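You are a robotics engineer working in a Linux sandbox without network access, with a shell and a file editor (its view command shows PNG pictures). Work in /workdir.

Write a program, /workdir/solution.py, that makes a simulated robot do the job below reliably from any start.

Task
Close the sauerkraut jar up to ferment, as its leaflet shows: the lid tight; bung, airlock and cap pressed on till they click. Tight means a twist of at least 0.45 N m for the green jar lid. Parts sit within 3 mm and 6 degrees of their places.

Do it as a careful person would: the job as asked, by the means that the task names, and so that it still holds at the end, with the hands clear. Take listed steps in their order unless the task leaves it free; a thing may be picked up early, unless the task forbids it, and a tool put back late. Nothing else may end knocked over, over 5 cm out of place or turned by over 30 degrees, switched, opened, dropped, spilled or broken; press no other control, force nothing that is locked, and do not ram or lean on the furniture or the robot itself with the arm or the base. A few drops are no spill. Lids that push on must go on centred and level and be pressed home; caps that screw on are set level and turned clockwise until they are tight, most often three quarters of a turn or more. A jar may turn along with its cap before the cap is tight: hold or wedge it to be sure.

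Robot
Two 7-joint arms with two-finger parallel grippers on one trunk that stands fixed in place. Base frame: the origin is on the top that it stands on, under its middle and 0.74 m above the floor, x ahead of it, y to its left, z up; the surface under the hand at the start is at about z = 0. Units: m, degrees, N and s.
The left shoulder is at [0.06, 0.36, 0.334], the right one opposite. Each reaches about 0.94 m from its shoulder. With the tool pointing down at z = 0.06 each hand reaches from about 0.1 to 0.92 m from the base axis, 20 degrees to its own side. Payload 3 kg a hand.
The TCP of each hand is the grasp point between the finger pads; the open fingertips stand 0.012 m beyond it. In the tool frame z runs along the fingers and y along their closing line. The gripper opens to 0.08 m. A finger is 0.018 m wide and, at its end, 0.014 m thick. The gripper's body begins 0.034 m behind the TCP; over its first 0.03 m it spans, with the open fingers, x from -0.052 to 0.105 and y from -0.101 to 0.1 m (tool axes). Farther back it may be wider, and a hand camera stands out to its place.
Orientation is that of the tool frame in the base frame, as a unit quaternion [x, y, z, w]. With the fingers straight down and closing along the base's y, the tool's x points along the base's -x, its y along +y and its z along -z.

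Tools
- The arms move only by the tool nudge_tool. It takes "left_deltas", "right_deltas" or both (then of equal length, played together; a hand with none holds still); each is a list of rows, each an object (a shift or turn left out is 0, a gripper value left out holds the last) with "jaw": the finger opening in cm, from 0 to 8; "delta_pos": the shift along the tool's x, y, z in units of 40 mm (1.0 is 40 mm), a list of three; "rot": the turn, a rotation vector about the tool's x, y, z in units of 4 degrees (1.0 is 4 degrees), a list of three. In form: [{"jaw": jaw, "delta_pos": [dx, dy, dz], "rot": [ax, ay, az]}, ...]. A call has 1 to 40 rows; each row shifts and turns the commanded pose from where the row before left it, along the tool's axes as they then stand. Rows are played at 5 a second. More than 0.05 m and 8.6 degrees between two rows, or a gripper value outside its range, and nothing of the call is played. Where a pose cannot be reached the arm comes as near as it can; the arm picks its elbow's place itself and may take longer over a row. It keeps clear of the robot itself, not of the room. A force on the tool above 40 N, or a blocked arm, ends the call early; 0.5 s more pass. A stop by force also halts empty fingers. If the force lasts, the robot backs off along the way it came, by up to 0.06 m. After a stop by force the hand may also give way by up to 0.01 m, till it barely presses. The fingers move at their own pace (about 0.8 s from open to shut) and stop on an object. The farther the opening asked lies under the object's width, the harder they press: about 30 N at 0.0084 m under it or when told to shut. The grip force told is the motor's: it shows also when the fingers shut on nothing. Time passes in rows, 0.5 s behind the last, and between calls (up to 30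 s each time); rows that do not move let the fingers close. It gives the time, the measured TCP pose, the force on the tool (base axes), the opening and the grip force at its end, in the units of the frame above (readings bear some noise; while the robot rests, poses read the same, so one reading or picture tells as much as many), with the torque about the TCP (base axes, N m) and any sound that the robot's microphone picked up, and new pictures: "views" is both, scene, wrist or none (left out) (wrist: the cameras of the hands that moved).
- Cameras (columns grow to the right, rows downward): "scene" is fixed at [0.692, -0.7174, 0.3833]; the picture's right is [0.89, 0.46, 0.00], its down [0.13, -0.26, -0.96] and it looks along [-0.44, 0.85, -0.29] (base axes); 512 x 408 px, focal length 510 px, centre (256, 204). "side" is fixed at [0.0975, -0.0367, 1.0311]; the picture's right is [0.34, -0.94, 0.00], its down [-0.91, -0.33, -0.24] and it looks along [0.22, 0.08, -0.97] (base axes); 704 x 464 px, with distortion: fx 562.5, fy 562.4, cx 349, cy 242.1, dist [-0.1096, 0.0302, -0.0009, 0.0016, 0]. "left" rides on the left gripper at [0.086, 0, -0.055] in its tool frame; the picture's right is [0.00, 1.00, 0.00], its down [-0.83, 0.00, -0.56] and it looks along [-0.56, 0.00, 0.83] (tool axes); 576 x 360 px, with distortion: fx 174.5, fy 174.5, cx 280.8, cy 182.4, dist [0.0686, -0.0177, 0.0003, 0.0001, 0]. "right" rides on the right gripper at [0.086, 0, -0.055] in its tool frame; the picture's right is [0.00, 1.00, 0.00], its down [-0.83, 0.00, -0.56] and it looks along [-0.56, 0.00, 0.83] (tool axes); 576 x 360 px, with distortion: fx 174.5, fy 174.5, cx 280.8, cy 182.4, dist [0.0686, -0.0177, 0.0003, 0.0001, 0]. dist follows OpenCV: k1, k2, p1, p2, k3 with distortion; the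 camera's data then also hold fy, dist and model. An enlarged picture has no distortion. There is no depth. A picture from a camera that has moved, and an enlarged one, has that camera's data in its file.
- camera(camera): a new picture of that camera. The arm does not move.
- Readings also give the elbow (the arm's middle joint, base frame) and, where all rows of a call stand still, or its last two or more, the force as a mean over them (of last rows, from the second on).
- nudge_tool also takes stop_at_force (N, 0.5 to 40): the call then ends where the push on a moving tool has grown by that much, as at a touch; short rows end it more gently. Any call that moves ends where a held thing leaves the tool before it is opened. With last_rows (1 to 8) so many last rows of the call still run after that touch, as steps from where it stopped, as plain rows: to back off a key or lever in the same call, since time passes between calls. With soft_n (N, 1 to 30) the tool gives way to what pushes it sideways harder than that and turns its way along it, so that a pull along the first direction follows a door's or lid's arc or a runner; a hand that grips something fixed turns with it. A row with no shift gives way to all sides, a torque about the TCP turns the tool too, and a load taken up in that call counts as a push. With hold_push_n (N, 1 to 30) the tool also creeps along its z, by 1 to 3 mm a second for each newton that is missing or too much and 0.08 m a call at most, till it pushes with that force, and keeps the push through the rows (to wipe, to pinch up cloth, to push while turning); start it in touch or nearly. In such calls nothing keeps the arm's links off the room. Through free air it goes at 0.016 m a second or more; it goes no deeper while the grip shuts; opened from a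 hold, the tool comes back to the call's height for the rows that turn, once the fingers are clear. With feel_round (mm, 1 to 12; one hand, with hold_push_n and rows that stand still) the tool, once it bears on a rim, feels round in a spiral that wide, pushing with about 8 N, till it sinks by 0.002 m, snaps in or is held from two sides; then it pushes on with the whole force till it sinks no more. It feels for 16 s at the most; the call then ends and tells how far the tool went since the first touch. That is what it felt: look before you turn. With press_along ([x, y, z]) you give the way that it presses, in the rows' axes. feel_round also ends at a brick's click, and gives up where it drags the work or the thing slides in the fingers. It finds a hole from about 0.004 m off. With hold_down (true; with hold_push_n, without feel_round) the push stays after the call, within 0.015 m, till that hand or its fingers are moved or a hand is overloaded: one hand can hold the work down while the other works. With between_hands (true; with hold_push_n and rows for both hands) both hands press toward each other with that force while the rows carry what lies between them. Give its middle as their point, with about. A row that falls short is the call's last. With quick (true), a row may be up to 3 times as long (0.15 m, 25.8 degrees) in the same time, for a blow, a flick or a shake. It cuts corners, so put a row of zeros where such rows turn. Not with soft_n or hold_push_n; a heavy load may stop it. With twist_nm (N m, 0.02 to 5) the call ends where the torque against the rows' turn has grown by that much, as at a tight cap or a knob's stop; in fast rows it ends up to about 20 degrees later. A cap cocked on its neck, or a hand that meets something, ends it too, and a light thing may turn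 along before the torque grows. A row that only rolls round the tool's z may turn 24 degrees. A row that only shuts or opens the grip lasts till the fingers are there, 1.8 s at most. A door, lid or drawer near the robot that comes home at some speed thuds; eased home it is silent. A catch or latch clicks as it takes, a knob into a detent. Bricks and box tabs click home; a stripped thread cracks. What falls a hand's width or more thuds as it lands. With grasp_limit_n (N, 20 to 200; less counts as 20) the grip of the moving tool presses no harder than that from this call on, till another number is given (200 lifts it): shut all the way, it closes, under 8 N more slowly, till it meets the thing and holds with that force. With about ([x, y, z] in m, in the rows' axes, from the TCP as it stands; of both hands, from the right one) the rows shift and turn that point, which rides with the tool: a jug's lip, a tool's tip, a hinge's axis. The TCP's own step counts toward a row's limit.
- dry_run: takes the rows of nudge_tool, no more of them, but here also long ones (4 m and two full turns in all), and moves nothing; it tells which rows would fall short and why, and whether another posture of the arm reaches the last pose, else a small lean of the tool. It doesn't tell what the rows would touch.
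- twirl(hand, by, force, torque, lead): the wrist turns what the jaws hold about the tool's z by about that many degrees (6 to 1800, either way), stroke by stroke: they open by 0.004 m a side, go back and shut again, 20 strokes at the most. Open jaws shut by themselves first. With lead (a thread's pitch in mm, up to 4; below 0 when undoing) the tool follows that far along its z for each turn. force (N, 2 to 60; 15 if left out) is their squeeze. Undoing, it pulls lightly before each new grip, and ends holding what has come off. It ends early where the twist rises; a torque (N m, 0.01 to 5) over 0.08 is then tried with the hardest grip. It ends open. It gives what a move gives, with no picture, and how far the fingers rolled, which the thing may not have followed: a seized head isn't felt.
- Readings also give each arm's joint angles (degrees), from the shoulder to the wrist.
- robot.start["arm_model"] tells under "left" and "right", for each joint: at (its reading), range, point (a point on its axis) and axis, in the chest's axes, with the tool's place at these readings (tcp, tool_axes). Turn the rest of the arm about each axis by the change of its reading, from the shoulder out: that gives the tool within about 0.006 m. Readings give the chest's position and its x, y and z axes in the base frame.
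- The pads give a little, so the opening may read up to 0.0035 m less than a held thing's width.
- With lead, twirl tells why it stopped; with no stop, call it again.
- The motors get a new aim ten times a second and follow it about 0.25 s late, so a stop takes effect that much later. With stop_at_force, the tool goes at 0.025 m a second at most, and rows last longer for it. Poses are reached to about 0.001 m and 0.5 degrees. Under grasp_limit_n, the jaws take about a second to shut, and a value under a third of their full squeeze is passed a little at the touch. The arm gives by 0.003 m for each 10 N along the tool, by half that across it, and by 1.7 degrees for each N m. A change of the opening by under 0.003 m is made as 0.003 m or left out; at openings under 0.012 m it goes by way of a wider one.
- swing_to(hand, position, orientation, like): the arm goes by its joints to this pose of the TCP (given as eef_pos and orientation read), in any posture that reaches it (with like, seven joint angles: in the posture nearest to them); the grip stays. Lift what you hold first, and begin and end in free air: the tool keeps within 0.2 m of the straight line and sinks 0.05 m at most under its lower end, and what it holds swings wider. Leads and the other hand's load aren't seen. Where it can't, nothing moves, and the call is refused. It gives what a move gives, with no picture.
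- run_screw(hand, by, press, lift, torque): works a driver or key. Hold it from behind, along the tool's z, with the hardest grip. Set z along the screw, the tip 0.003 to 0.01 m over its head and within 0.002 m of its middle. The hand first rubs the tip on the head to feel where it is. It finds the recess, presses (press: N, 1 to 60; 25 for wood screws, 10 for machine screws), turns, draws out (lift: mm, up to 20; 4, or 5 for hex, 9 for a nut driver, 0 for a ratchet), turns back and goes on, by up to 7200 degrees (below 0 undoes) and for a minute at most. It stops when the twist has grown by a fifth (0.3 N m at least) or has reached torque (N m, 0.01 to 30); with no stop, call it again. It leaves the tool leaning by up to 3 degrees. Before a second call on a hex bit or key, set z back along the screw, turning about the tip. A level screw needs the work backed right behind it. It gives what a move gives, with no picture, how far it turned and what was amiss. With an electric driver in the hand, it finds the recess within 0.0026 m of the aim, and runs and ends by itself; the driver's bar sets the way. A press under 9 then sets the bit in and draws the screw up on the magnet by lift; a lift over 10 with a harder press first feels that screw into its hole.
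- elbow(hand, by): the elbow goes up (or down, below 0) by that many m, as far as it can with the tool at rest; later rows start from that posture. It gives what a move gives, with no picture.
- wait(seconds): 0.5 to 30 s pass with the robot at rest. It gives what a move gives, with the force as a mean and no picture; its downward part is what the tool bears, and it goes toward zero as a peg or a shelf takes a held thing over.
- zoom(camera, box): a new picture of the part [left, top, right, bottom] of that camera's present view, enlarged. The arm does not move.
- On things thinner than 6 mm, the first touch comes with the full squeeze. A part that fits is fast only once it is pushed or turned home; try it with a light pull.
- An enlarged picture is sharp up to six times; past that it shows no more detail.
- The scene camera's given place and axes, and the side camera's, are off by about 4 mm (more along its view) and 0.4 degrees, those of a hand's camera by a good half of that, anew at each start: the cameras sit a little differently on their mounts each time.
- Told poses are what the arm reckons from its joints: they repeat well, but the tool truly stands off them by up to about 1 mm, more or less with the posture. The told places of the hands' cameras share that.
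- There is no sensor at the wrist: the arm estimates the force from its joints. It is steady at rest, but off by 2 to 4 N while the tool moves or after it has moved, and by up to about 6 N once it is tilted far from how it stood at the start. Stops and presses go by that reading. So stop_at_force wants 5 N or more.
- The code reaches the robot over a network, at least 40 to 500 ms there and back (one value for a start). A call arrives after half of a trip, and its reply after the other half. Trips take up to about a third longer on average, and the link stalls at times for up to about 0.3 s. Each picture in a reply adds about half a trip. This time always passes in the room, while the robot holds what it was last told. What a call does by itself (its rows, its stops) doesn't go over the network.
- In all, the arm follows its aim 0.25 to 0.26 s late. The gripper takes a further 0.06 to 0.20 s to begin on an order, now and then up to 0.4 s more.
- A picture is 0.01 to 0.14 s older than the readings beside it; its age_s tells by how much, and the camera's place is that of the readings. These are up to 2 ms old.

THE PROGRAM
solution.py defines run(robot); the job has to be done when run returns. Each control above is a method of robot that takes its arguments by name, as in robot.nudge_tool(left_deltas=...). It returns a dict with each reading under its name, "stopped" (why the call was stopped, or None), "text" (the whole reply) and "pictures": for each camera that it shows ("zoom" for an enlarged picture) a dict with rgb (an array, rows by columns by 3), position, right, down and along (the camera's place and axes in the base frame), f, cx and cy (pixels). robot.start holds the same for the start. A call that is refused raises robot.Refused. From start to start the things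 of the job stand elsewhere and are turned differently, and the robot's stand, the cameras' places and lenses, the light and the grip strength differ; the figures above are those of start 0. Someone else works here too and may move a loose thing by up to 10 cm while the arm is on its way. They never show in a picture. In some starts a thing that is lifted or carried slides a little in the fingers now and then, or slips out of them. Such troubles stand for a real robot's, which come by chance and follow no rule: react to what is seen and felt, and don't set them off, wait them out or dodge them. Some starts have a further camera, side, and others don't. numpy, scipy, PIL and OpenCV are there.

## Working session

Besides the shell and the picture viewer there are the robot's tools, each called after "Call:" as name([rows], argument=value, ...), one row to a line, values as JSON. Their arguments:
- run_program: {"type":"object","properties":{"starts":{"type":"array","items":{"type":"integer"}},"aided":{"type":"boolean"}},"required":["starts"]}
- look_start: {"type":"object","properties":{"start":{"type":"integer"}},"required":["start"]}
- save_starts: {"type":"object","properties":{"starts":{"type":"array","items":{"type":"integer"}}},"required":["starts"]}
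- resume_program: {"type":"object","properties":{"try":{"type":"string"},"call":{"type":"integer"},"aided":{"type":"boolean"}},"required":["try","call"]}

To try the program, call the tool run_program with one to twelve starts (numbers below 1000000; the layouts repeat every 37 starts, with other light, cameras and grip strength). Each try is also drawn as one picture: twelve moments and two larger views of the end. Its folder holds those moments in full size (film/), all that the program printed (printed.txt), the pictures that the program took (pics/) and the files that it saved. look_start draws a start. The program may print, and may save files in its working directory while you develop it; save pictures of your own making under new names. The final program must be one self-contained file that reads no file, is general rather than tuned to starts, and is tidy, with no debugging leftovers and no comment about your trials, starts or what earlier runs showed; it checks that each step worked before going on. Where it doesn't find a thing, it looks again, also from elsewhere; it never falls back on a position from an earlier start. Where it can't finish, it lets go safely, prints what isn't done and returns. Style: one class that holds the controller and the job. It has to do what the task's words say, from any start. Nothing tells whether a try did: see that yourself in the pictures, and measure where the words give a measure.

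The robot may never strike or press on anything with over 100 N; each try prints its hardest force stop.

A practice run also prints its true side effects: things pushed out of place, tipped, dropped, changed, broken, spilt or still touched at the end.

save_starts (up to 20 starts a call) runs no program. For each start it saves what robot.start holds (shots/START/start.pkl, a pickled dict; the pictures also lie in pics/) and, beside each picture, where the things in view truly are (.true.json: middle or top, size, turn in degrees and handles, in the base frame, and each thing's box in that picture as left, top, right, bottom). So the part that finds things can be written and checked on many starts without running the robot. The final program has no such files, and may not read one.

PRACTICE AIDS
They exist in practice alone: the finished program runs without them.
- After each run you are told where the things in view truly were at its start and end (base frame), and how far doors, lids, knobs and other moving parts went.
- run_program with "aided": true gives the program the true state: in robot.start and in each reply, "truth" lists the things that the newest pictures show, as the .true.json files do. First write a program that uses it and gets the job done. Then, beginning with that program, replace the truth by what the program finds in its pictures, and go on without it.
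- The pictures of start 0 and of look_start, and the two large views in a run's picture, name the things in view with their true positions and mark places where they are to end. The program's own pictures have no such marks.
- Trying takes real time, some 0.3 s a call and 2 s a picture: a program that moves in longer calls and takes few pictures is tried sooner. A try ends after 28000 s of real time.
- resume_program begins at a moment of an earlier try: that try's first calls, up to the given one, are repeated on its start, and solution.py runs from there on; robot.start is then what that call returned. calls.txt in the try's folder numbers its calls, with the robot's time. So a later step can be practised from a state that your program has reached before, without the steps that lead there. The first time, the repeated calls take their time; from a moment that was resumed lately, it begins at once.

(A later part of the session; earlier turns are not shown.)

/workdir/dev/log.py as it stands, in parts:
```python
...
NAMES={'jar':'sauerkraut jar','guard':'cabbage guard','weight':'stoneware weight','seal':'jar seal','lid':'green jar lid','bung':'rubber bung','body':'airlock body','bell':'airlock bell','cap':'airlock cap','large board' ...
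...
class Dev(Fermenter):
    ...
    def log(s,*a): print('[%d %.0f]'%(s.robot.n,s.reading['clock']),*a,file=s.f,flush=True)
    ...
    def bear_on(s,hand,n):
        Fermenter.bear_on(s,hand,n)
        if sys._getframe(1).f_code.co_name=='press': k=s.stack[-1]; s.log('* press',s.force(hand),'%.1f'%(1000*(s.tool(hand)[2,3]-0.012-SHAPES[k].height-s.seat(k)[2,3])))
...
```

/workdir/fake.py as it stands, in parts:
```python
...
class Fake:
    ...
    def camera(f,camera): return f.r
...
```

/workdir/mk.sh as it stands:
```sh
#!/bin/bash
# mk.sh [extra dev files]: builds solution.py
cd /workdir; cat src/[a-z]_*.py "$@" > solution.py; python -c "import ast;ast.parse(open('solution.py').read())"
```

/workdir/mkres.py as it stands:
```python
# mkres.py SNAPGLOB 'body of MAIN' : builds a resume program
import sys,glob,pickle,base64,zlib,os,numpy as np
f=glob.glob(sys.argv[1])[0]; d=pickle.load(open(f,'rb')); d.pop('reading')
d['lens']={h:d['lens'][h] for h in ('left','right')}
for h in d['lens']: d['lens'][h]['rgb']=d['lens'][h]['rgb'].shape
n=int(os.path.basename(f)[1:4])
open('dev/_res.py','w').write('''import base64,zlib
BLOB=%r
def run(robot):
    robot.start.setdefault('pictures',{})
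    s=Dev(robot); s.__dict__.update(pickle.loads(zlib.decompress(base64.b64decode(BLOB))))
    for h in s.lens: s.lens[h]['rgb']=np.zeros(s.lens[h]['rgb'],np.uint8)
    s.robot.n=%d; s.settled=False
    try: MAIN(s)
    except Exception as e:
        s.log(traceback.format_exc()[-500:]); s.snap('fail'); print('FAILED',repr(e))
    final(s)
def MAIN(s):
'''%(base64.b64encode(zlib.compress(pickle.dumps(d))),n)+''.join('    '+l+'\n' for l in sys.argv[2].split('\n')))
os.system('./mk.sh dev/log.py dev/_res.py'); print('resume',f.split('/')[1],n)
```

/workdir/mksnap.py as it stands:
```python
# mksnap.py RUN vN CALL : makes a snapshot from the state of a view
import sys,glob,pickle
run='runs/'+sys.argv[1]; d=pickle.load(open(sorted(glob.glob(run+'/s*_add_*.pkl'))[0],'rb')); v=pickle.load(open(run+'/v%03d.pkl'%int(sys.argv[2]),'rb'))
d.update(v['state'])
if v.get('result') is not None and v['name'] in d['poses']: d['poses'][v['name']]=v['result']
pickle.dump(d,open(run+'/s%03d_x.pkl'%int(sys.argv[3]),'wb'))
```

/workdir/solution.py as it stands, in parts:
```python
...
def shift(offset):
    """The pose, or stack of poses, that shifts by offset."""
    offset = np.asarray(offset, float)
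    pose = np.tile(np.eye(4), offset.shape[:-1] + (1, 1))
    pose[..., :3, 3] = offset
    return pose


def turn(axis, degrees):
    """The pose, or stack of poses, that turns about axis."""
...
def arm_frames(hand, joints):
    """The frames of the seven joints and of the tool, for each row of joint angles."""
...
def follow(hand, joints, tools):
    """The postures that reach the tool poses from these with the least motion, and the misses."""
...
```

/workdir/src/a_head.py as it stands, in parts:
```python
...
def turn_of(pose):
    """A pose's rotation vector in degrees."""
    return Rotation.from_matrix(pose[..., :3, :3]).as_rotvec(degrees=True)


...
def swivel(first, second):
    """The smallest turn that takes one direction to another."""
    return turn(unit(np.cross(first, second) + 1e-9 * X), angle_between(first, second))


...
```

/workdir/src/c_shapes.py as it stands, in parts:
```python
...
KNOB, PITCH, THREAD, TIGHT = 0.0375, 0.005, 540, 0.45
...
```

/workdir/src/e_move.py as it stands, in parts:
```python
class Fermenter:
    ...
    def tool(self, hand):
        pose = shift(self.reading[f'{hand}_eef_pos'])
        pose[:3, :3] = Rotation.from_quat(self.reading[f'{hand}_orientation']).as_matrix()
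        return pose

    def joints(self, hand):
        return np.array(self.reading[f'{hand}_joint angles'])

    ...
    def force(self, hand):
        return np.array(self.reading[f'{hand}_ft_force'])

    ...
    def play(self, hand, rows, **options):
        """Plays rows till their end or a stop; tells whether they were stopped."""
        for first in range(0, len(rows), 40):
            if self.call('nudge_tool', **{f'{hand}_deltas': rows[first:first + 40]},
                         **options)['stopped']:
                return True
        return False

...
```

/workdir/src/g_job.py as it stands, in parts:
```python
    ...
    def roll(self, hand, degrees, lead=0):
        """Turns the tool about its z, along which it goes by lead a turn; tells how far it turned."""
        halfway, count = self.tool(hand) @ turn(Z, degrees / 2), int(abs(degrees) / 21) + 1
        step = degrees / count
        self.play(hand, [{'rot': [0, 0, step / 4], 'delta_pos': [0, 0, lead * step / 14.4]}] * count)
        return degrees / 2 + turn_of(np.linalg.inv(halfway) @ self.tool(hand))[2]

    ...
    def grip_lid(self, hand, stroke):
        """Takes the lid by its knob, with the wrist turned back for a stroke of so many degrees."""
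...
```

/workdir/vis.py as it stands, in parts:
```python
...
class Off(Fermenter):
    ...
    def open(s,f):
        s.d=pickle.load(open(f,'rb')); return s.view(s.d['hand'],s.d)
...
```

```bash
cd /workdir; ./lg 063_start8 260 | grep -v " v[0-9]" | sed -n 1,120p; sed -n 178,215p runs/063_start8/calls.txt | cut -c1-330
```

```text
/workdir/runs/063_start8
[38 48] === add guard
[44 62] take guard left tcp [-0.   0.  26.9] tilt 0 open 0.024 [   3.4    6.7  -24.9  157.6 -146.6  -24.   -38. ]
[54 84] held 0.0112 27.9
[59 92]   in hand moved [-0.3 -0.2  0.2] [0.5 0.4 0. ]
[63 102] * let go [0.3 1.1 0.2]
[70 108] * off seat guard True [0.1 0.1 0.2]
[70 108] * centre guard [-0.1 -0.1  0.1] true [0. 0.] 0
[70 108] now guard [ 0  0 98] t0
[70 108] === add weight
[74 115] take weight right tcp [-0.  0. 24.] tilt 0 open 0.038 [ 46.2  24.5  27.5 127.1 -20.1  32.4 -50. ]
[83 141]     right {'stop_at_force': 7} stopped in row 9  F F [0.4 0.  1.5] T [0.08, 0.13, 0.14] at [201.5 168.1  33.8]
[85 144] held 0.0256 28.4
[89 150]   in hand moved [-1.3  0.3  0.3] [ 0.6  0.  -0. ]
[93 160] * let go [0.7 2.4 0.3]
[100 167] * off seat weight True [1.3 0.5 0.3]
[100 167] * centre weight [-0.  -1.4  0.5] true [ 0. -1.] 0
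[113 185] * off seat weight True [0.2 0.4 0.2]
[113 185] * centred weight [-0.  -0.1  0.4] true [0. 0.] 0
[113 185] now guard [ 0  0 97] t0 weight [ 0  0 98] t0
[113 185] === add seal
[118 197] take seal left tcp [10.7 40.2 16. ] tilt 0 open 0.0205 [ 20.   10.7 -13.2 146.6   6.6  32.1 -14. ]
[126 212] held 0.008 28.2
[130 217]   in hand moved [-0.8  0.  -0.1] [-0.2 -0.5 -0. ]
[134 225]     left {'stop_at_force': 6} stopped in row 7  F F [-2.6 -0.5 -0.6] T [-0.06, -0.31, -0.01] at [295.1  24.4 130.2]
[134 225] * let go [0.3 3.6 0.3]
[141 232] * off seat seal True [0.3 4.3 0.1]
[151 248] * press [ 0.4  0.  26.1] 0.2
[154 252] now guard [ 0  0 97] t0 weight [ 0  0 98] t0 seal [  0   0 117] t0
[154 252] === add lid
[157 255] take lid left tcp [ 0.   0.  34.4] tilt 0 open 0.0592 [ 32.4  -6.6   5.8 167.6   2.3  19.1  -2. ]
[165 271] held 0.046 28.2
[169 275]   in hand moved [0.3 0.2 3.6] [-0.1 -0.5  0. ]
[173 282] * let go [1.2 9.5 0.4]
[180 289] * off seat lid True [0.  6.7 0.2]
[187 299] * grip lid 540 jar -172 rel 57
[198 318] * run down False 229 [ 4.9 -0.9 10.5]
[205 325] * off seat lid True [0.1 1.9 0.3]
[206 325] * grip lid 229 jar -172 rel 8
[217 346]     left {} stopped in row 9  hand): the force on the tool passed its limit a F [-2.4 -3.9 -0.5] T [0.12, -0.3, -0.12] at [270.6 -11.  143. ]
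[217 346] * run down False 72 [-2.4 -3.9 -0.5]
[219 347] !! MOVED guard [0.271, -0.011, 0.097] 0 -> [0.276, -0.011, 0.097] 0
[219 347] !! MOVED weight [0.271, -0.011, 0.098] 0 -> [0.277, -0.011, 0.098] 0
[219 347] !! GUARD [4. 0.]
[224 352] * off seat lid True [0.2 0.2 0.4]
[225 352] * grip lid 72 jar -167 rel 171
[236 370] * run down True 0 [ 0.   4.8 14.7]
[244 378] * TWIST True 7 -28/19/4 26/6/1 36/24/6 57/23/5 26/21/3 56/26/6 92/25/3 z 142.5 jar -175 rel 241
[245 378] !! MOVED weight [0.277, -0.014, 0.098] 0 -> [0.274, -0.011, 0.098] 0
[251 386] * off seat lid True [ 0.1 -1.2  0.2]
[257 396] now guard [ 4 -1 97] t0 weight [ 5 -1 98] t0 lid [  0   0 124] t0
[257 396] === add bung
[262 407] take bung right tcp [-6.  -0.1 24. ] tilt 45 open 0.0378 [-29.4   7.4  24.9 157.   55.8  49.1  22. ]
[272 430] held 0.0204 8.0
[277 438]   in hand moved [0.5 0.5 0.2] [-0.1 -0.3  0.1]
[281 446]     right {'stop_at_force': 6} stopped in row 7  F F [-0.3  0.3 -2.5] T [0.1, 0.01, 0.37] at [274.6 -11.4 162. ]
[281 446] * let go [0.2 8.5 0.4]
[288 454] * off seat bung True [0.3 9.  0.8]
[297 468]     right {}  ['heard: snap'] F [-0.3  1.  19.9] T [0.03, 0.05, 0.18] at [269.9 -10.5 166.4]
[297 468] * press [-0.3  1.  19.9] 0.5
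[300 474] now guard [ 4 -1 97] t0 weight [ 5 -2 98] t0 bung [  0   0 142] t0
[300 474] === add body
[303 477] take body right tcp [-0. -0. 53.] tilt 60 open 0.047799999999999995 [ 47.4  11.5  -9.4 143.2 -17.1  56.8 -44. ]
[312 496] held 0.0356 16.8
[316 502]   in hand moved [-0.4  0.4 -0.5] [ 0.   0.3 -0.1]
[320 511]     right {'stop_at_force': 6} stopped in row 16  F F [0.2 0.8 0.9] T [-0.03, -0.09, 0.42] at [269.9 -10.1 187.5]
[320 511] * let go [0.3 0.6 0.4]
[321 511] !! GUARD [ 4. -2.]
[328 520] * off seat body True [0.5 1.5 0.5]
[334 531]     right {}  ['heard: snap'] F [-1.5 -1.7 22.1] T [-0.02, 0.27, 0.08] at [269.8 -11.2 221.2]
[334 531] * press [-1.5 -1.7 22.1] -0.3
[337 536] now guard [ 4 -1 97] t0 weight [ 5 -2 98] t0 body [  0   0 172] t0
[337 536] === add bell
[341 540] * LAY ANEW bell
[341 540] take bell right tcp [-5.9  1.2  7. ] tilt 105 open 0.033 [  14.1   14.3   19.7  153.4 -128.9  -15.1   52. ]
[348 583] * TROUBLE Trouble('the bell is not where it was') 
[350 587] === add bell
[356 598] * LAY ANEW bell
[356 598] take bell right tcp [-6.  -0.1  7. ] tilt 105 open 0.033 [  47.3   12.5  -15.7  158.8 -105.6  -20.7   28. ]
[362 638] * TROUBLE Trouble('the bell is not where it was') 
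[364 642] === add bell
[370 652] * LAY ANEW bell
[370 652] take bell right tcp [-5.8  1.5  7. ] tilt 105 open 0.033 [   2.7   17.3   36.9  148.8 -154.6  -13.6   82. ]
[378 698] * TROUBLE Trouble('the bell is not where it was') 
[380 702] === add bell
[386 713] * LAY ANEW bell
[386 713] take bell left tcp [-6.  -0.  19.5] tilt -120 open 0.033 [ 35.3  34.4  36.6 116.3 -18.8  69.5  16. ]
[399 769] held 0.0192 17.3
[402 780]     left {'stop_at_force': 6} stopped in row 30  F F [-0.3 -0.5 -1.4] T [-0.05, 0.06, -0.05] at [ 401.4 -379.4   20.6]
[402 780] * let go [ 386.2 -149.7   90.2]
[403 780] !! MOVED bell [0.401, -0.381, 0.013] 91 -> [0.4, -0.384, 0.01] 89
[411 799] take bell right tcp [-6.   0.1 39.5] tilt 60 open 0.033 [ -0.9  12.1  -2.2 143.3  -1.1  52.4  -2. ]
[419 815] held 0.02 18.9
[424 823]   in hand moved [0.7 0.6 0.1] [ 0.2  1.9 -0.3]
[428 831] * let go [ 0.7 19.6  0.2]
[435 839] * off seat bell True [ 1.5 -0.3  2.8]
[435 839] * centre bell [-0.6 -0.1 -0.3] true [ 0. -1.] 0
[435 839] now guard [ 4 -1 97] t0 weight [ 5 -2 98] t0 bell [  0  -1 182] t0
[435 839] === add cap
[438 844] take cap right tcp [ 0.  0. 13.] tilt 0 open 0.054000000000000006 [ 28.6  12.1   8.  143.7   2.3  39.2  10. ]
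[447 862] held 0.0408 17.5
[451 867]   in hand moved [-0.3  0.1  0.3] [-0.  0. -0.]
[455 874]     right {'stop_at_force': 6} stopped in row 10  F F [-0.3 -0.3  1.9] T [0.13, -0.06, 0.14] at [268.5 -10.6 214.6]
[455 874] * let go [0.8 0.3 0.2]
[462 881] * off seat cap True [0.7 1.6 0.4]
[468 892]     right {}  ['heard: snap'] F [-2.6  0.1 19.4] T [-0.03, 0.11, 0.11] at [268.7 -10.1 225.3]
[468 892] * press [-2.6  0.1 19.4] 0.1
[471 897] now guard [ 4 -1 97] t0 weight [ 5 -2 98] t0 cap [  0   0 207] t0
[474 903] FINAL guard [ 4 -1 97] t0 weight [ 5 -2 98] t0 seal [  0  -1 117] t0 lid [  0   0 123] t0 bung [  0   0 142] t0 body [  0   0 172] t0 bell [  0  -1 182] t0 cap [  0   0 207] t0
178 289.1 s wait
179 289.4 s zoom
180 290.0 s zoom
181 292.4 s nudge_tool
182 294.0 s nudge_tool
183 295.3 s wait
184 295.6 s zoom
185 297.1 s nudge_tool
186 299.1 s nudge_tool
187 299.4 s camera
188 301.6 s nudge_tool
189 302.6 s nudge_tool
190 304.0 s nudge_tool
191 306.1 s nudge_tool
192 308.0 s nudge_tool
193 309.2 s nudge_tool
194 310.4 s nudge_tool
195 311.6 s nudge_tool
196 312.9 s nudge_tool
197 314.1 s nudge_tool
198 318.0 s nudge_tool
199 319.0 s nudge_tool
200 320.9 s nudge_tool
201 322.5 s nudge_tool
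202 323.5 s nudge_tool
203 324.8 s wait
204 325.1 s zoom
205 325.9 s zoom
206 326.5 s camera
207 330.5 s nudge_tool
208 331.7 s nudge_tool
209 333.1 s nudge_tool
210 335.1 s nudge_tool
211 337.1 s nudge_tool
212 338.3 s nudge_tool
213 339.6 s nudge_tool
214 340.8 s nudge_tool
215 342.0 s nudge_tool
```

```bash
cd /workdir; ls runs/063_start8 | grep -v "^v[0-9]" | head -50; cat runs/063_start8/printed.txt | head -30; sed -n 215,220p runs/063_start8/calls.txt; grep -n "2[01][0-9] 3" runs/063_start8/log.txt | cut -c1-300; cat /tmp/m.txt
```

```text
calls.txt
film
film.png
log.txt
pics
printed.txt
s038_add_guard.pkl
s044_take_guard.pkl
s070_add_weight.pkl
s074_take_weight.pkl
s113_add_seal.pkl
s118_take_seal.pkl
s154_add_lid.pkl
s157_take_lid.pkl
s257_add_bung.pkl
s262_take_bung.pkl
s300_add_body.pkl
s303_take_body.pkl
s337_add_bell.pkl
s341_take_bell.pkl
s350_add_bell.pkl
s356_take_bell.pkl
s364_add_bell.pkl
s370_take_bell.pkl
s380_add_bell.pkl
s386_take_bell.pkl
s411_take_bell.pkl
s435_add_cap.pkl
s438_take_cap.pkl
solution.py
swings.txt
['the bell is not where it was', 'the bell is not where it was', 'the bell is not where it was']
215 342.0 s nudge_tool
216 343.2 s nudge_tool
217 345.8 s nudge_tool
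218 346.8 s nudge_tool
219 348.2 s nudge_tool
220 349.9 s nudge_tool
85:[204 325] v53 check_host jar OK sup 0.91 fill 0.60 at [271.6  -8.8  60.3] tilt 0.1 err [0.6 0.2 1.3] 0 0.1s
86:[205 325] v54 seen_on_seat lid OK sup 0.90 fill 0.60 at [271.4  -8.8 126.8] tilt 0.3 err [ 0.4  0.2 -0.2] 0 0.1s
87:[205 325] * off seat lid True [0.1 1.9 0.3]
88:[206 325] * grip lid 229 jar -172 rel 8
89:[217 346]    nudge_tool left {} stopped in row 9 (left hand): the force on the tool passed its limit a [] F [-2.4 -3.9 -0.5] T [0.12, -0.3, -0.12] at [270.6 -11.  143. ]
90:[217 346] * run down False 72 [-2.4 -3.9 -0.5]
91:[219 347] !! MOVED guard [0.271, -0.011, 0.097] 0 -> [0.276, -0.011, 0.097] 0
92:[219 347] !! MOVED weight [0.271, -0.011, 0.098] 0 -> [0.277, -0.011, 0.098] 0
93:[219 347] !! GUARD [4. 0.]
import re
hand='left'
def tr():
    T=s.robot.truth; return [np.int32(np.round(np.array(T[NAMES[k]]['centre'])*1000)).tolist()+[T[NAMES[k]]['yaw']] for k in ('jar','lid')]
def stroke(deg,pace,pre,tips=False):
    for _ in range(2):
        back,ahead=s.roll_left(hand); s.roll(hand,(back+ahead-deg)/2,22)
    if tips:
        top=s.poses['lid'][:3,3]+(0.0219+0.012)*Z; s.set_jaws(hand,0.066)
        s.glide(hand,s.upright(hand,top+0.015*Z)); s.glide(hand,s.upright(hand,top+0.002*Z),0.004,stop_at_force=7); s.glide(hand,s.upright(hand,top-0.000*Z),0.001); s.bear_on(hand,pre+2)
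    else:
        knob = s.poses['lid'][:3, 3] + 0.0375 * Z
        s.glide(hand, s.upright(hand, knob + 0.02 * Z)); s.glide(hand, s.upright(hand, knob), 0.004, stop_at_force=7); s.set_jaws(hand, 0)
        if pre: s.bear_on(hand,pre+2)
    f0=s.force(hand); n=int(abs(deg)/pace)+1
    s.play(hand,[{'rot':[0,0,deg/n/4],'delta_pos':[0,0,PITCH*deg/n/14.4]}]*n)
    f1=s.force(hand)
    s.glide(hand,shift(Z*s.force(hand)[2]*0.00025)@s.tool(hand),0.003); s.set_jaws(hand,0.08); s.lift(hand,0.05)
    s.poses['lid'][2,3]-=PITCH*deg/360
    s.seen_on_seat(hand,'lid'); s.log('* stroke',deg,pace,pre,tips,f0,f1,tr()); s.peek(hand)
s.robot.camera(camera='scene')
stroke(230,8,4)
for pace,pre,tips in ((8,4,0),(22,4,0),(22,9,0),(14,6,1),(14,0,0)):
    for k in range(2):
        stroke(270,pace,pre,tips); stroke(-270,pace,pre,tips)
```

```bash
cd /workdir; python mksnap.py 063_start8 54 205; cat > /tmp/m.txt <<'EOF'
hand='left'
def tr():
    T=s.robot.truth; return [np.int32(np.round(np.array(T[NAMES[k]]['centre'])*1000)).tolist()+[T[NAMES[k]]['yaw']] for k in ('jar','lid','seal','guard')]
s.robot.camera(camera='scene'); s.log(tr())
s.grip_lid(hand, s.thread_left+90)
s.bear_on(hand,12); s.log(s.force(hand), s.joints(hand), s.tool(hand)[:3,3]*1000)
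s.roll(hand,229,PITCH); s.log(s.reading['text'], tr())
EOF
python mkres.py 'runs/063_start8/s205_x.pkl' "$(cat /tmp/m.txt)"
```

```text
resume 063_start8 205
```

Call:
resume_program(try="063_start8", call=205, aided=true)

```text
start 8: the program ran to its end; ended at 346 s after 13 calls; force stops 0; side effects: kraut lid is still touched; picture: runs/064_start8/film.png
truly, at the start (base frame, m): sauerkraut jar middle [0.271, -0.009, 0.059], turned -172.0 degrees; cabbage guard middle [0.288, 0.361, 0.025], turned -172.0 degrees; stoneware weight middle [0.202, 0.169, 0.024], turned -3.0 degrees; jar seal middle [0.463, 0.275, 0.012], turned 90.0 degrees; airlock bell middle [0.217, -0.089, 0.01], turned 25.0 degrees; green jar lid middle [0.327, 0.155, 0.028], turned 157.0 degrees; rubber bung middle [0.373, -0.278, 0.012], turned -166.0 degrees; airlock body middle [0.367, -0.19, 0.027], turned -179.0 degrees; airlock cap middle [0.385, -0.108, 0.012], turned 99.0 degrees; fermenting jar leaflet middle [0.565, -0.001, 0.133], turned -88.0 degrees; jar parts board middle [0.32, 0.225, 0.005], turned -90.0 degrees; airlock board middle [0.299, -0.185, 0.017], turned -87.0 degrees
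truly, at the end (base frame, m): sauerkraut jar middle [0.271, -0.009, 0.059], turned -172.0 degrees; cabbage guard middle [0.271, -0.01, 0.098], turned -140.0 degrees; stoneware weight middle [0.272, -0.009, 0.098], turned -3.0 degrees; jar seal middle [0.272, -0.01, 0.117], turned 68.0 degrees; airlock bell middle [0.217, -0.089, 0.01], turned 25.0 degrees; green jar lid middle [0.271, -0.009, 0.124], turned -44.0 degrees; rubber bung middle [0.373, -0.278, 0.012], turned -166.0 degrees; airlock body middle [0.367, -0.19, 0.027], turned -179.0 degrees; airlock cap middle [0.385, -0.108, 0.012], turned 99.0 degrees; airlock board middle [0.299, -0.185, 0.017], turned -87.0 degrees; jar parts board middle [0.32, 0.225, 0.005], turned -90.0 degrees; fermenting jar leaflet middle [0.565, -0.001, 0.133], turned -88.0 degrees
```

```bash
cd /workdir; cat runs/064_start8/log.txt | cut -c1-400
```

```text
[206 326] [[271, -9, 59, -172.0], [271, -9, 127, 180.0], [271, -9, 117, 68.0], [271, -9, 97, -140.0]]
[207 326] * grip lid 229 jar -172 rel 8
[216 342] [-1.8  0.  11. ] [-27.  -40.4  93.  146.9  59.1  49.   99.8] [271.   -9.  144.7]
[217 346] clock: 345.5
left_eef_pos: [0.2701, -0.0099, 0.1403]
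left_orientation: [0.962, 0.272, -0.001, -0.001]
left_ft_force: [-8.4, 7.2, 19.0]
left_torque: [0.09, -0.13, -0.1]
left_opening: 0.046
left_grip_force: 26.0
left_joint angles: [-46.5, -2.4, 107.7, 151.5, 5.0, 28.1, -91.7]
left_elbow: [0.091, 0.2781, 0.6491]
right_eef_pos: [0.247, -0.7588, 0.3648]
right_orientation: [0.174, 0.985, 0.001, -0.001]
right_ft_force: [-0.3, 1.0, 2.4]
right_torque: [-0.06, 0.02, 0.13]
right_opening: 0.08
right_grip_force: 0.0
right_joint angles: [-64.7, -19.9, -0.2, 134.8, -0.1, 65.2, -44.8]
right_elbow: [0.047, -0.3331, 0.6592]
left joints allow a turn about the tool's z of: [110.0, -250.0]
chest position: [0.0001, 0.0001, 0.3341]
chest axes: [[1.0, 0.0, 0.0002], [0.0, 1.0, 0.0], [-0.0002, 0.0, 1.0]] [[271, -9, 59, -172.0], [271, -9, 124, -44.0], [272, -10, 117, 68.0], [271, -10, 98, -140.0]]
[218 346] FINAL guard [ 0 -1 98] t0 weight [ 1  0 98] t0 seal [  1  -1 117] t0 lid [  0   0 124] t0 bung [ 102 -269   12] t90 body [  96 -181   27] t90 bell [-54 -80  10] t89 cap [114 -99  12] t15
```

```bash
cd /workdir; cat > /tmp/m.txt <<'EOF'
hand='left'
def tr():
    T=s.robot.truth; return [np.int32(np.round(np.array(T[NAMES[k]]['centre'])*1000)).tolist()+[T[NAMES[k]]['yaw']] for k in ('jar','lid','seal','guard')]
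s.robot.camera(camera='scene'); s.log(tr())
s.grip_lid(hand, s.thread_left+90)
s.bear_on(hand,12); s.log(s.force(hand), s.joints(hand), s.tool(hand)[:3,3]*1000)
for k in range(6):
    n=5; step=7.6
    s.play(hand, [{'rot': [0, 0, step / 4], 'delta_pos': [0, 0, PITCH * step / 14.4]}] * n); s.log(s.force(hand), s.joints(hand), s.tool(hand)[:3,3]*1000, turn_of(swivel(-Z,s.tool(hand)[:3,2])))
s.robot.camera(camera='scene'); s.log(tr())
EOF
python mkres.py 'runs/063_start8/s205_x.pkl' "$(cat /tmp/m.txt)"
```

```text
resume 063_start8 205
```

Call:
resume_program(try="063_start8", call=205, aided=true)

```text
start 8: the program ran to its end; ended at 327 s after 2 calls; force stops 0; side effects: none; picture: runs/065_start8/film.png
truly, at the start (base frame, m): sauerkraut jar middle [0.271, -0.009, 0.059], turned -172.0 degrees; cabbage guard middle [0.288, 0.361, 0.025], turned -172.0 degrees; stoneware weight middle [0.202, 0.169, 0.024], turned -3.0 degrees; jar seal middle [0.463, 0.275, 0.012], turned 90.0 degrees; airlock bell middle [0.217, -0.089, 0.01], turned 25.0 degrees; green jar lid middle [0.327, 0.155, 0.028], turned 157.0 degrees; rubber bung middle [0.373, -0.278, 0.012], turned -166.0 degrees; airlock body middle [0.367, -0.19, 0.027], turned -179.0 degrees; airlock cap middle [0.385, -0.108, 0.012], turned 99.0 degrees; fermenting jar leaflet middle [0.565, -0.001, 0.133], turned -88.0 degrees; jar parts board middle [0.32, 0.225, 0.005], turned -90.0 degrees; airlock board middle [0.299, -0.185, 0.017], turned -87.0 degrees
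truly, at the end (base frame, m): sauerkraut jar middle [0.271, -0.009, 0.059], turned -172.0 degrees; cabbage guard middle [0.271, -0.009, 0.097], turned -140.0 degrees; stoneware weight middle [0.271, -0.009, 0.098], turned -3.0 degrees; airlock bell middle [0.217, -0.089, 0.01], turned 25.0 degrees; green jar lid middle [0.271, -0.009, 0.127], turned 180.0 degrees; rubber bung middle [0.373, -0.278, 0.012], turned -166.0 degrees; airlock body middle [0.367, -0.19, 0.027], turned -179.0 degrees; airlock cap middle [0.385, -0.108, 0.012], turned 99.0 degrees; airlock board middle [0.299, -0.185, 0.017], turned -87.0 degrees; fermenting jar leaflet middle [0.565, -0.001, 0.133], turned -88.0 degrees; jar parts board middle [0.32, 0.225, 0.005], turned -90.0 degrees
FAILED KeyError('jar seal')
```

```bash
cd /workdir; cat runs/065_start8/log.txt | cut -c1-400
```

```text
[206 326] last):
  File "solution.py", line 1644, in run
    try: MAIN(s)
         ~~~~^^^
  File "solution.py", line 1652, in MAIN
    s.robot.camera(camera='scene'); s.log(tr())
                                          ~~^^
  File "solution.py", line 1651, in tr
    T=s.robot.truth; return [np.int32(np.round(np.array(T[NAMES[k]]['centre'])*1000)).tolist()+[T[NAMES[k]]['yaw']] for k in ('jar','lid','seal','guard')]
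                                                        ~^^^^^^^^^^
KeyError: 'jar seal'

[207 326] FINAL guard [ 0  0 97] t0 weight [ 0  0 98] t0 lid [  0   0 127] t0 bung [ 102 -269   12] t90 body [  96 -181   27] t90 bell [-54 -80  10] t89 cap [114 -99  12] t15
```

```bash
cd /workdir; sed -i "s/for k in ('jar','lid','seal','guard')\]/for k in ('jar','lid','seal','guard') if NAMES[k] in T]/" /tmp/m.txt; python mkres.py 'runs/063_start8/s205_x.pkl' "$(cat /tmp/m.txt)"
```

```text
resume 063_start8 205
```

Call:
resume_program(try="063_start8", call=205, aided=true)

```text
start 8: the program ran to its end; ended at 356 s after 20 calls; force stops 0; side effects: kraut lid is still touched; picture: runs/066_start8/film.png
truly, at the start (base frame, m): sauerkraut jar middle [0.271, -0.009, 0.059], turned -172.0 degrees; cabbage guard middle [0.288, 0.361, 0.025], turned -172.0 degrees; stoneware weight middle [0.202, 0.169, 0.024], turned -3.0 degrees; jar seal middle [0.463, 0.275, 0.012], turned 90.0 degrees; airlock bell middle [0.217, -0.089, 0.01], turned 25.0 degrees; green jar lid middle [0.327, 0.155, 0.028], turned 157.0 degrees; rubber bung middle [0.373, -0.278, 0.012], turned -166.0 degrees; airlock body middle [0.367, -0.19, 0.027], turned -179.0 degrees; airlock cap middle [0.385, -0.108, 0.012], turned 99.0 degrees; fermenting jar leaflet middle [0.565, -0.001, 0.133], turned -88.0 degrees; jar parts board middle [0.32, 0.225, 0.005], turned -90.0 degrees; airlock board middle [0.299, -0.185, 0.017], turned -87.0 degrees
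truly, at the end (base frame, m): sauerkraut jar middle [0.273, -0.01, 0.059], turned -176.0 degrees; cabbage guard middle [0.273, -0.011, 0.097], turned -144.0 degrees; stoneware weight middle [0.273, -0.011, 0.098], turned -7.0 degrees; airlock bell middle [0.217, -0.089, 0.01], turned 25.0 degrees; green jar lid middle [0.273, -0.01, 0.124], turned -47.0 degrees; rubber bung middle [0.373, -0.278, 0.012], turned -166.0 degrees; airlock body middle [0.367, -0.19, 0.027], turned -179.0 degrees; airlock cap middle [0.385, -0.108, 0.012], turned 99.0 degrees; airlock board middle [0.299, -0.185, 0.017], turned -87.0 degrees; jar parts board middle [0.32, 0.225, 0.005], turned -90.0 degrees; fermenting jar leaflet middle [0.565, -0.001, 0.133], turned -88.0 degrees
```

```bash
cd /workdir; cat runs/066_start8/log.txt | cut -c1-400
```

```text
[206 326] [[271, -9, 59, -172.0], [271, -9, 127, 180.0], [271, -9, 97, -140.0]]
[207 326] * grip lid 229 jar -172 rel 8
[217 344] [-1.4 -0.9 11.2] [-26.7 -40.9  92.7 146.9  59.5  49.4 100.2] [271.   -8.9 145.5]
[218 346] [-0.7  1.1 11.9] [-27.2 -32.8  93.3 147.8  52.2  43.3  66.8] [270.7  -9.1 145.3] [-0.   0.1  0. ]
[219 347] [-4.2  2.8 15.3] [-27.7 -24.9  93.6 148.9  43.3  37.7  35. ] [270.7  -9.  144.8] [ 0.  -0.1  0. ]
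[220 349] [-1.7  6.3 15.6] [-28.5 -16.1  93.3 150.3  30.8  32.6   5.7] [270.9  -8.9 144.2] [ 0.1 -0.1  0. ]
[221 351] [-4.5 12.9 23.3] [-31.2  -8.4  94.  150.8  16.8  30.1 -22.4] [272.   -9.4 143.3] [0.4 0.1 0. ]
[222 353] [-2.1 14.4 26.5] [-39.6  -2.7 100.5 151.2   5.4  28.7 -52.7] [273.3  -9.9 142.9] [0.3 0.  0. ]
[223 355] [ 5.2  0.8 13.6] [-45.4  -2.1 106.1 151.3   4.4  28.2 -89.5] [273.4 -10.1 142.4] [0. 0. 0.]
[224 355] [[273, -10, 59, -176.0], [273, -10, 124, -47.0], [273, -11, 97, -144.0]]
[225 355] FINAL guard [ 0 -1 97] t0 weight [ 0 -1 98] t0 lid [  0   0 124] t0 bung [ 100 -268   12] t90 body [  94 -180   27] t90 bell [-56 -79  10] t89 cap [112 -98  12] t15
```

```bash
cd /workdir; awk '$1>=160 && $1<=260' runs/063_start8/swings.txt; python - <<'EOF'
import pickle,glob,numpy as np
np.set_printoptions(precision=1,suppress=True,linewidth=200)
for run in sorted(glob.glob('runs/06[0-3]_*')):
    print(run)
    for f in sorted(glob.glob(run+'/v*.pkl')):
        d=pickle.load(open(f,'rb'))
        if d.get('name')=='lid' and d.get('by')=='seen_on_seat' and 'bung' not in d['state']['stack']:
            print('  ',f[-8:],d['hand'],d['joints'][d['hand']],d['tool'][:3,3]*1000)
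EOF
```

```text
166 left [ 36.6 -14.4   7.2 162.6   3.6  32.   -4. ] [ 34.4 -14.5   9.8 162.6   4.5  32.   -4.4]
167 left [ 37.3  -7.1  23.5 150.9   5.2  35.5  -8. ] [ 37.5  -7.   23.3 150.8   5.2  35.5  -7.8]
258 left [-65. -20.   0. 135.   0.  65. -45.] [-65.5 -20.    0.5 134.9   0.4  65.2 -45.4]
259 right [ -35.2  -11.1    4.3  142.2   12.    64.3 -101.3] [ -37.2  -11.3    6.1  142.4   12.5   64.1 -101.6]
260 right [  -5.9   -2.2    8.7  149.7   24.2   63.3 -158. ] [ -14.6   -2.4   17.6  149.6   24.4   63.6 -158.4]
runs/060_start13
   v001.pkl left [ 28.1  -7.   25.7 147.1   4.7  39.3 -85.8] [323.9   5.2 204.6]
runs/061_start31
   v001.pkl left [  50.3  -25.6   -3.2  165.8   -1.8   39.4 -139.5] [287.  111.7 205.7]
   v003.pkl left [ 13.4 -30.   39.3 164.5  27.5  43.2  67.9] [287.2 111.7 201.9]
   v005.pkl left [ 16.9 -28.6  35.1 164.5  24.2  42.5  55.7] [286.8 111.3 201.6]
runs/062_start31
   v001.pkl left [  53.1  -24.8   -6.2  165.8   -4.3   38.9 -143.1] [286.2 111.4 201.6]
   v004.pkl left [ 107.7  -51.1  -67.3  161.3  -55.8   60.3 -158.3] [286.4 111.6 198.5]
   v007.pkl left [ 85.4 -31.3 -43.2 164.1 -30.4  44.3  67.7] [286.5 110.7 201.8]
   v010.pkl left [ 111.1  -56.6  -70.2  160.6  -60.5   64.8 -157.1] [287.  110.1 197.6]
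   v013.pkl left [ 85.4 -31.1 -43.1 164.  -30.7  44.1  68.2] [287.6 110.3 201.1]
   v016.pkl left [ 110.8  -56.6  -70.3  160.7  -60.4   64.7 -157.6] [287.6 110.8 197.9]
   v019.pkl left [ 84.8 -30.9 -42.5 164.1 -29.7  43.8  67.8] [287.2 109.8 201.8]
   v022.pkl left [ 110.5  -55.6  -69.8  160.6  -59.5   64.1 -157.3] [287.4 110.7 198. ]
   v025.pkl left [ 85.3 -31.  -43.  163.9 -30.1  44.1  67.8] [287.3 109.9 201.5]
   v028.pkl left [ 110.5  -54.7  -69.4  160.6  -59.3   63.5 -156.8] [287.1 109.4 198.1]
   v031.pkl left [ 84.5 -30.3 -42.  163.9 -28.8  43.5  66.9] [287.7 108.1 201.6]
   v034.pkl left [ 110.3  -53.9  -69.5  160.5  -58.2   62.6 -157. ] [287.5 108.6 197.5]
   v037.pkl left [ 85.1 -30.8 -42.9 164.2 -30.1  43.3  68.1] [287.4 109.  201. ]
   v040.pkl left [ 110.3  -53.8  -68.9  160.6  -58.4   62.9 -157.3] [286.7 108.4 199.2]
   v043.pkl left [ 84.3 -30.  -41.6 163.8 -28.8  43.4  67.3] [287.9 108.1 201.5]
   v046.pkl left [ 110.1  -53.6  -69.3  160.6  -58.3   62.3 -157. ] [287.3 108.4 197.7]
   v049.pkl left [ 85.7 -30.7 -43.1 163.9 -30.4  43.7  68.7] [287.2 107.4 201.3]
   v052.pkl left [ 111.4  -55.8  -70.6  160.3  -59.9   64.1 -157.5] [287.4 108.3 196.5]
   v055.pkl left [ 86.  -30.9 -43.5 163.9 -31.   43.8  68.2] [287.3 107.7 201.3]
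   v058.pkl left [ 112.   -55.4  -70.9  159.8  -59.7   64.1 -157. ] [289.  106.9 196.5]
   v061.pkl left [ 86.4 -30.4 -43.6 163.6 -30.5  43.5  68.4] [287.6 105.8 201. ]
runs/063_start1
   v047.pkl left [ 34.9 -18.5  20.2 158.3   9.8  39.8 -92.3] [283.3  56.2 206.6]
   v050.pkl left [  35.4  -17.6   19.9  158.6    9.7   38.5 -180.1] [282.5  55.1 201.1]
   v052.pkl left [  14.3  -20.8   42.9  157.8   22.2   40.  -118.1] [282.1  53.8 197.6]
runs/063_start31
   v044.pkl left [ 32.5 -26.6  17.3 165.2  11.8  41.1 -79.6] [286.2 112.  207.3]
   v047.pkl left [  39.3  -25.1    9.7  166.     7.    39.  -168. ] [285.2 112.1 200.3]
   v049.pkl left [  20.7  -27.4   31.3  165.5   21.4   40.4 -120.8] [285.7 112.2 197.8]
runs/063_start5
   v049.pkl left [ 28.3  -8.1  22.  147.9   5.   39.7 -39.6] [341.   25.5 207.9]
   v052.pkl left [   3.6   -9.3   47.3  147.7   10.9   39.3 -205.4] [341.5  24.9 201.1]
   v054.pkl left [ -16.3  -16.3   68.3  147.8   23.6   40.7 -113.4] [339.3  26.8 197.7]
   v056.pkl left [-30.6 -40.   82.1 144.7  50.8  54.9  -6.1] [339.1  26.  198.5]
runs/063_start8
   v051.pkl left [ 37.5  -9.9  23.4 149.8   5.8  39.6  -8.1] [270.8 -10.  206.9]
   v054.pkl left [  26.3  -10.2   35.   149.9    8.7   38.8 -202.7] [270.9 -10.3 201.5]
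   v056.pkl left [ -3.  -18.1  65.6 149.2  25.9  41.2 -35.3] [270.8 -10.6 199. ]
   v058.pkl left [ -4.8 -19.6  67.8 149.4  28.   41.6 -34. ] [269.1  -9.5 197. ]
```

```bash
cd /workdir; ./mk.sh; cat > t29.py <<'EOF'
from solution import *
np.set_printoptions(precision=1,suppress=True,linewidth=200)
def sim(hand,q,deg,dz=0):
    q=np.array([q],float); T=arm_frames(hand,q)[:,7]; n=int(abs(deg)/4)
    for k in range(n):
        T=shift(Z*dz/n)@T@turn(Z,deg/n); q,_=follow(hand,q,T)
    return q[0]
q=sim('left',[26.3,-10.2,35,149.9,8.7,38.8,-202.7],-319); print(q)
q=sim('left',[-26.7,-40.9,92.7,146.9,59.5,49.4,100.2],229); print(q)
q=sim('left',[37.5,-9.9,23.4,149.8,5.8,39.6,-8.1],-115); print(q); q=sim('left',q,0.1+4,-0.06); print(q); q=sim('left',q,311); print(q)
q=sim('left',[53.1,-24.8,-6.2,165.8,-4.3,38.9,-143.1],-200); print(q)
EOF
python t29.py
```

```text
[-17.5 -39.9  79.6 146.3  50.   54.7  86.8]
[-17.6  -1.6  78.4 151.8   3.3  28.5 -90. ]
[ 25.1 -11.2  36.1 149.7   9.9  39.9 103.9]
[ 22.5  -0.4  37.9 151.5   0.1  29.  107. ]
[  24.6   -0.4   35.8  151.5    0.    29.  -203.9]
[ 18.8 -28.4  33.3 165.   23.   41.6  37.4]
```

```bash
cd /workdir; grep " v[0-9]* take bell\| v[0-9]* inspect bell" runs/063_start8/log.txt; cat ov.py
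```

```text
[341 540] v72 inspect bell OK sup 0.81 fill 0.08 at [216.5 -90.4   9. ] tilt 88.2 err [-0.5 -1.4 -1. ] 89 0.5s
[348 583] v73 take bell NO sup 0.69 fill 0.04 at [216.3 -90.1  10.3] tilt 88.8 err [-0.7 -1.1  0.3] 89 0.1s
[356 598] v74 inspect bell OK sup 0.80 fill 0.04 at [216.3 -90.4   8.6] tilt 88.1 err [-0.7 -1.4 -1.4] 89 0.5s
[362 638] v75 take bell NO sup 0.72 fill -0.02 at [216.3 -90.   10.2] tilt 88.8 err [-0.7 -1.   0.2] 89 0.1s
[370 652] v76 inspect bell OK sup 0.80 fill 0.13 at [216.1 -90.6   8.8] tilt 88.2 err [-0.9 -1.6 -1.2] 89 0.5s
[378 698] v77 take bell NO sup 0.70 fill 0.05 at [216.5 -90.3  10.4] tilt 88.8 err [-0.5 -1.3  0.4] 89 0.1s
[386 713] v78 inspect bell OK sup 0.79 fill 0.02 at [216.2 -90.5   8.8] tilt 88.2 err [-0.8 -1.5 -1.2] 89 0.5s
[394 759] v79 take bell OK sup 0.98 fill 0.60 at [217.2 -89.7  10.3] tilt 88.7 err [ 0.2 -0.7  0.3] 89 0.1s
[411 799] v80 inspect bell OK sup 0.84 fill 0.64 at [ 400.2 -383.4    9.7] tilt 87.9 err [ 0.2  0.6 -0.3] 89 0.5s
[414 804] v81 take bell OK sup 0.88 fill 0.68 at [ 400.2 -383.5   10.1] tilt 86.1 err [0.2 0.5 0.1] 89 0.1s
# ov.py RUN:v[,v..] ... : overlays the recorded (or best) fit
from vis import *
ims=[];L=[]
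for a in sys.argv[1:]:
    run,vs=a.split(':')
    for n in vs.split(','):
        o=Off(); f=glob.glob('runs/%s/v%03d.pkl'%(run.replace('_','_start'),int(n)))[0]; d=pickle.load(open(f,'rb')); o.__dict__.update(d['state']); v=o.open(f)
        if 'name' in d:
            b=o.best_fit(v,d['name'],d['guesses'],d['slack']); P,T=o.edges(v,d['name'],b[0])
            off,cl=nearest_edges(v,P,T,2)[2:] if len(P) else (np.zeros(0),)*2
            ims.append(draw(v,P,np.minimum(cl*2,1)*np.exp(-(off/2)**2))); L.append('%s %s %s %s s%.2f f%.2f'%(run,n,d['by'],d['name'],*b[1:]))
        else: ims.append(draw(v,np.zeros((0,3)))); L.append(run+' '+n)
mont(ims,'m.png',3 if len(ims)>4 else 2,576,358,L)
```

```bash
cd /workdir; python ov.py 063_8:72,73,75,79
```

```text
(no output)
```

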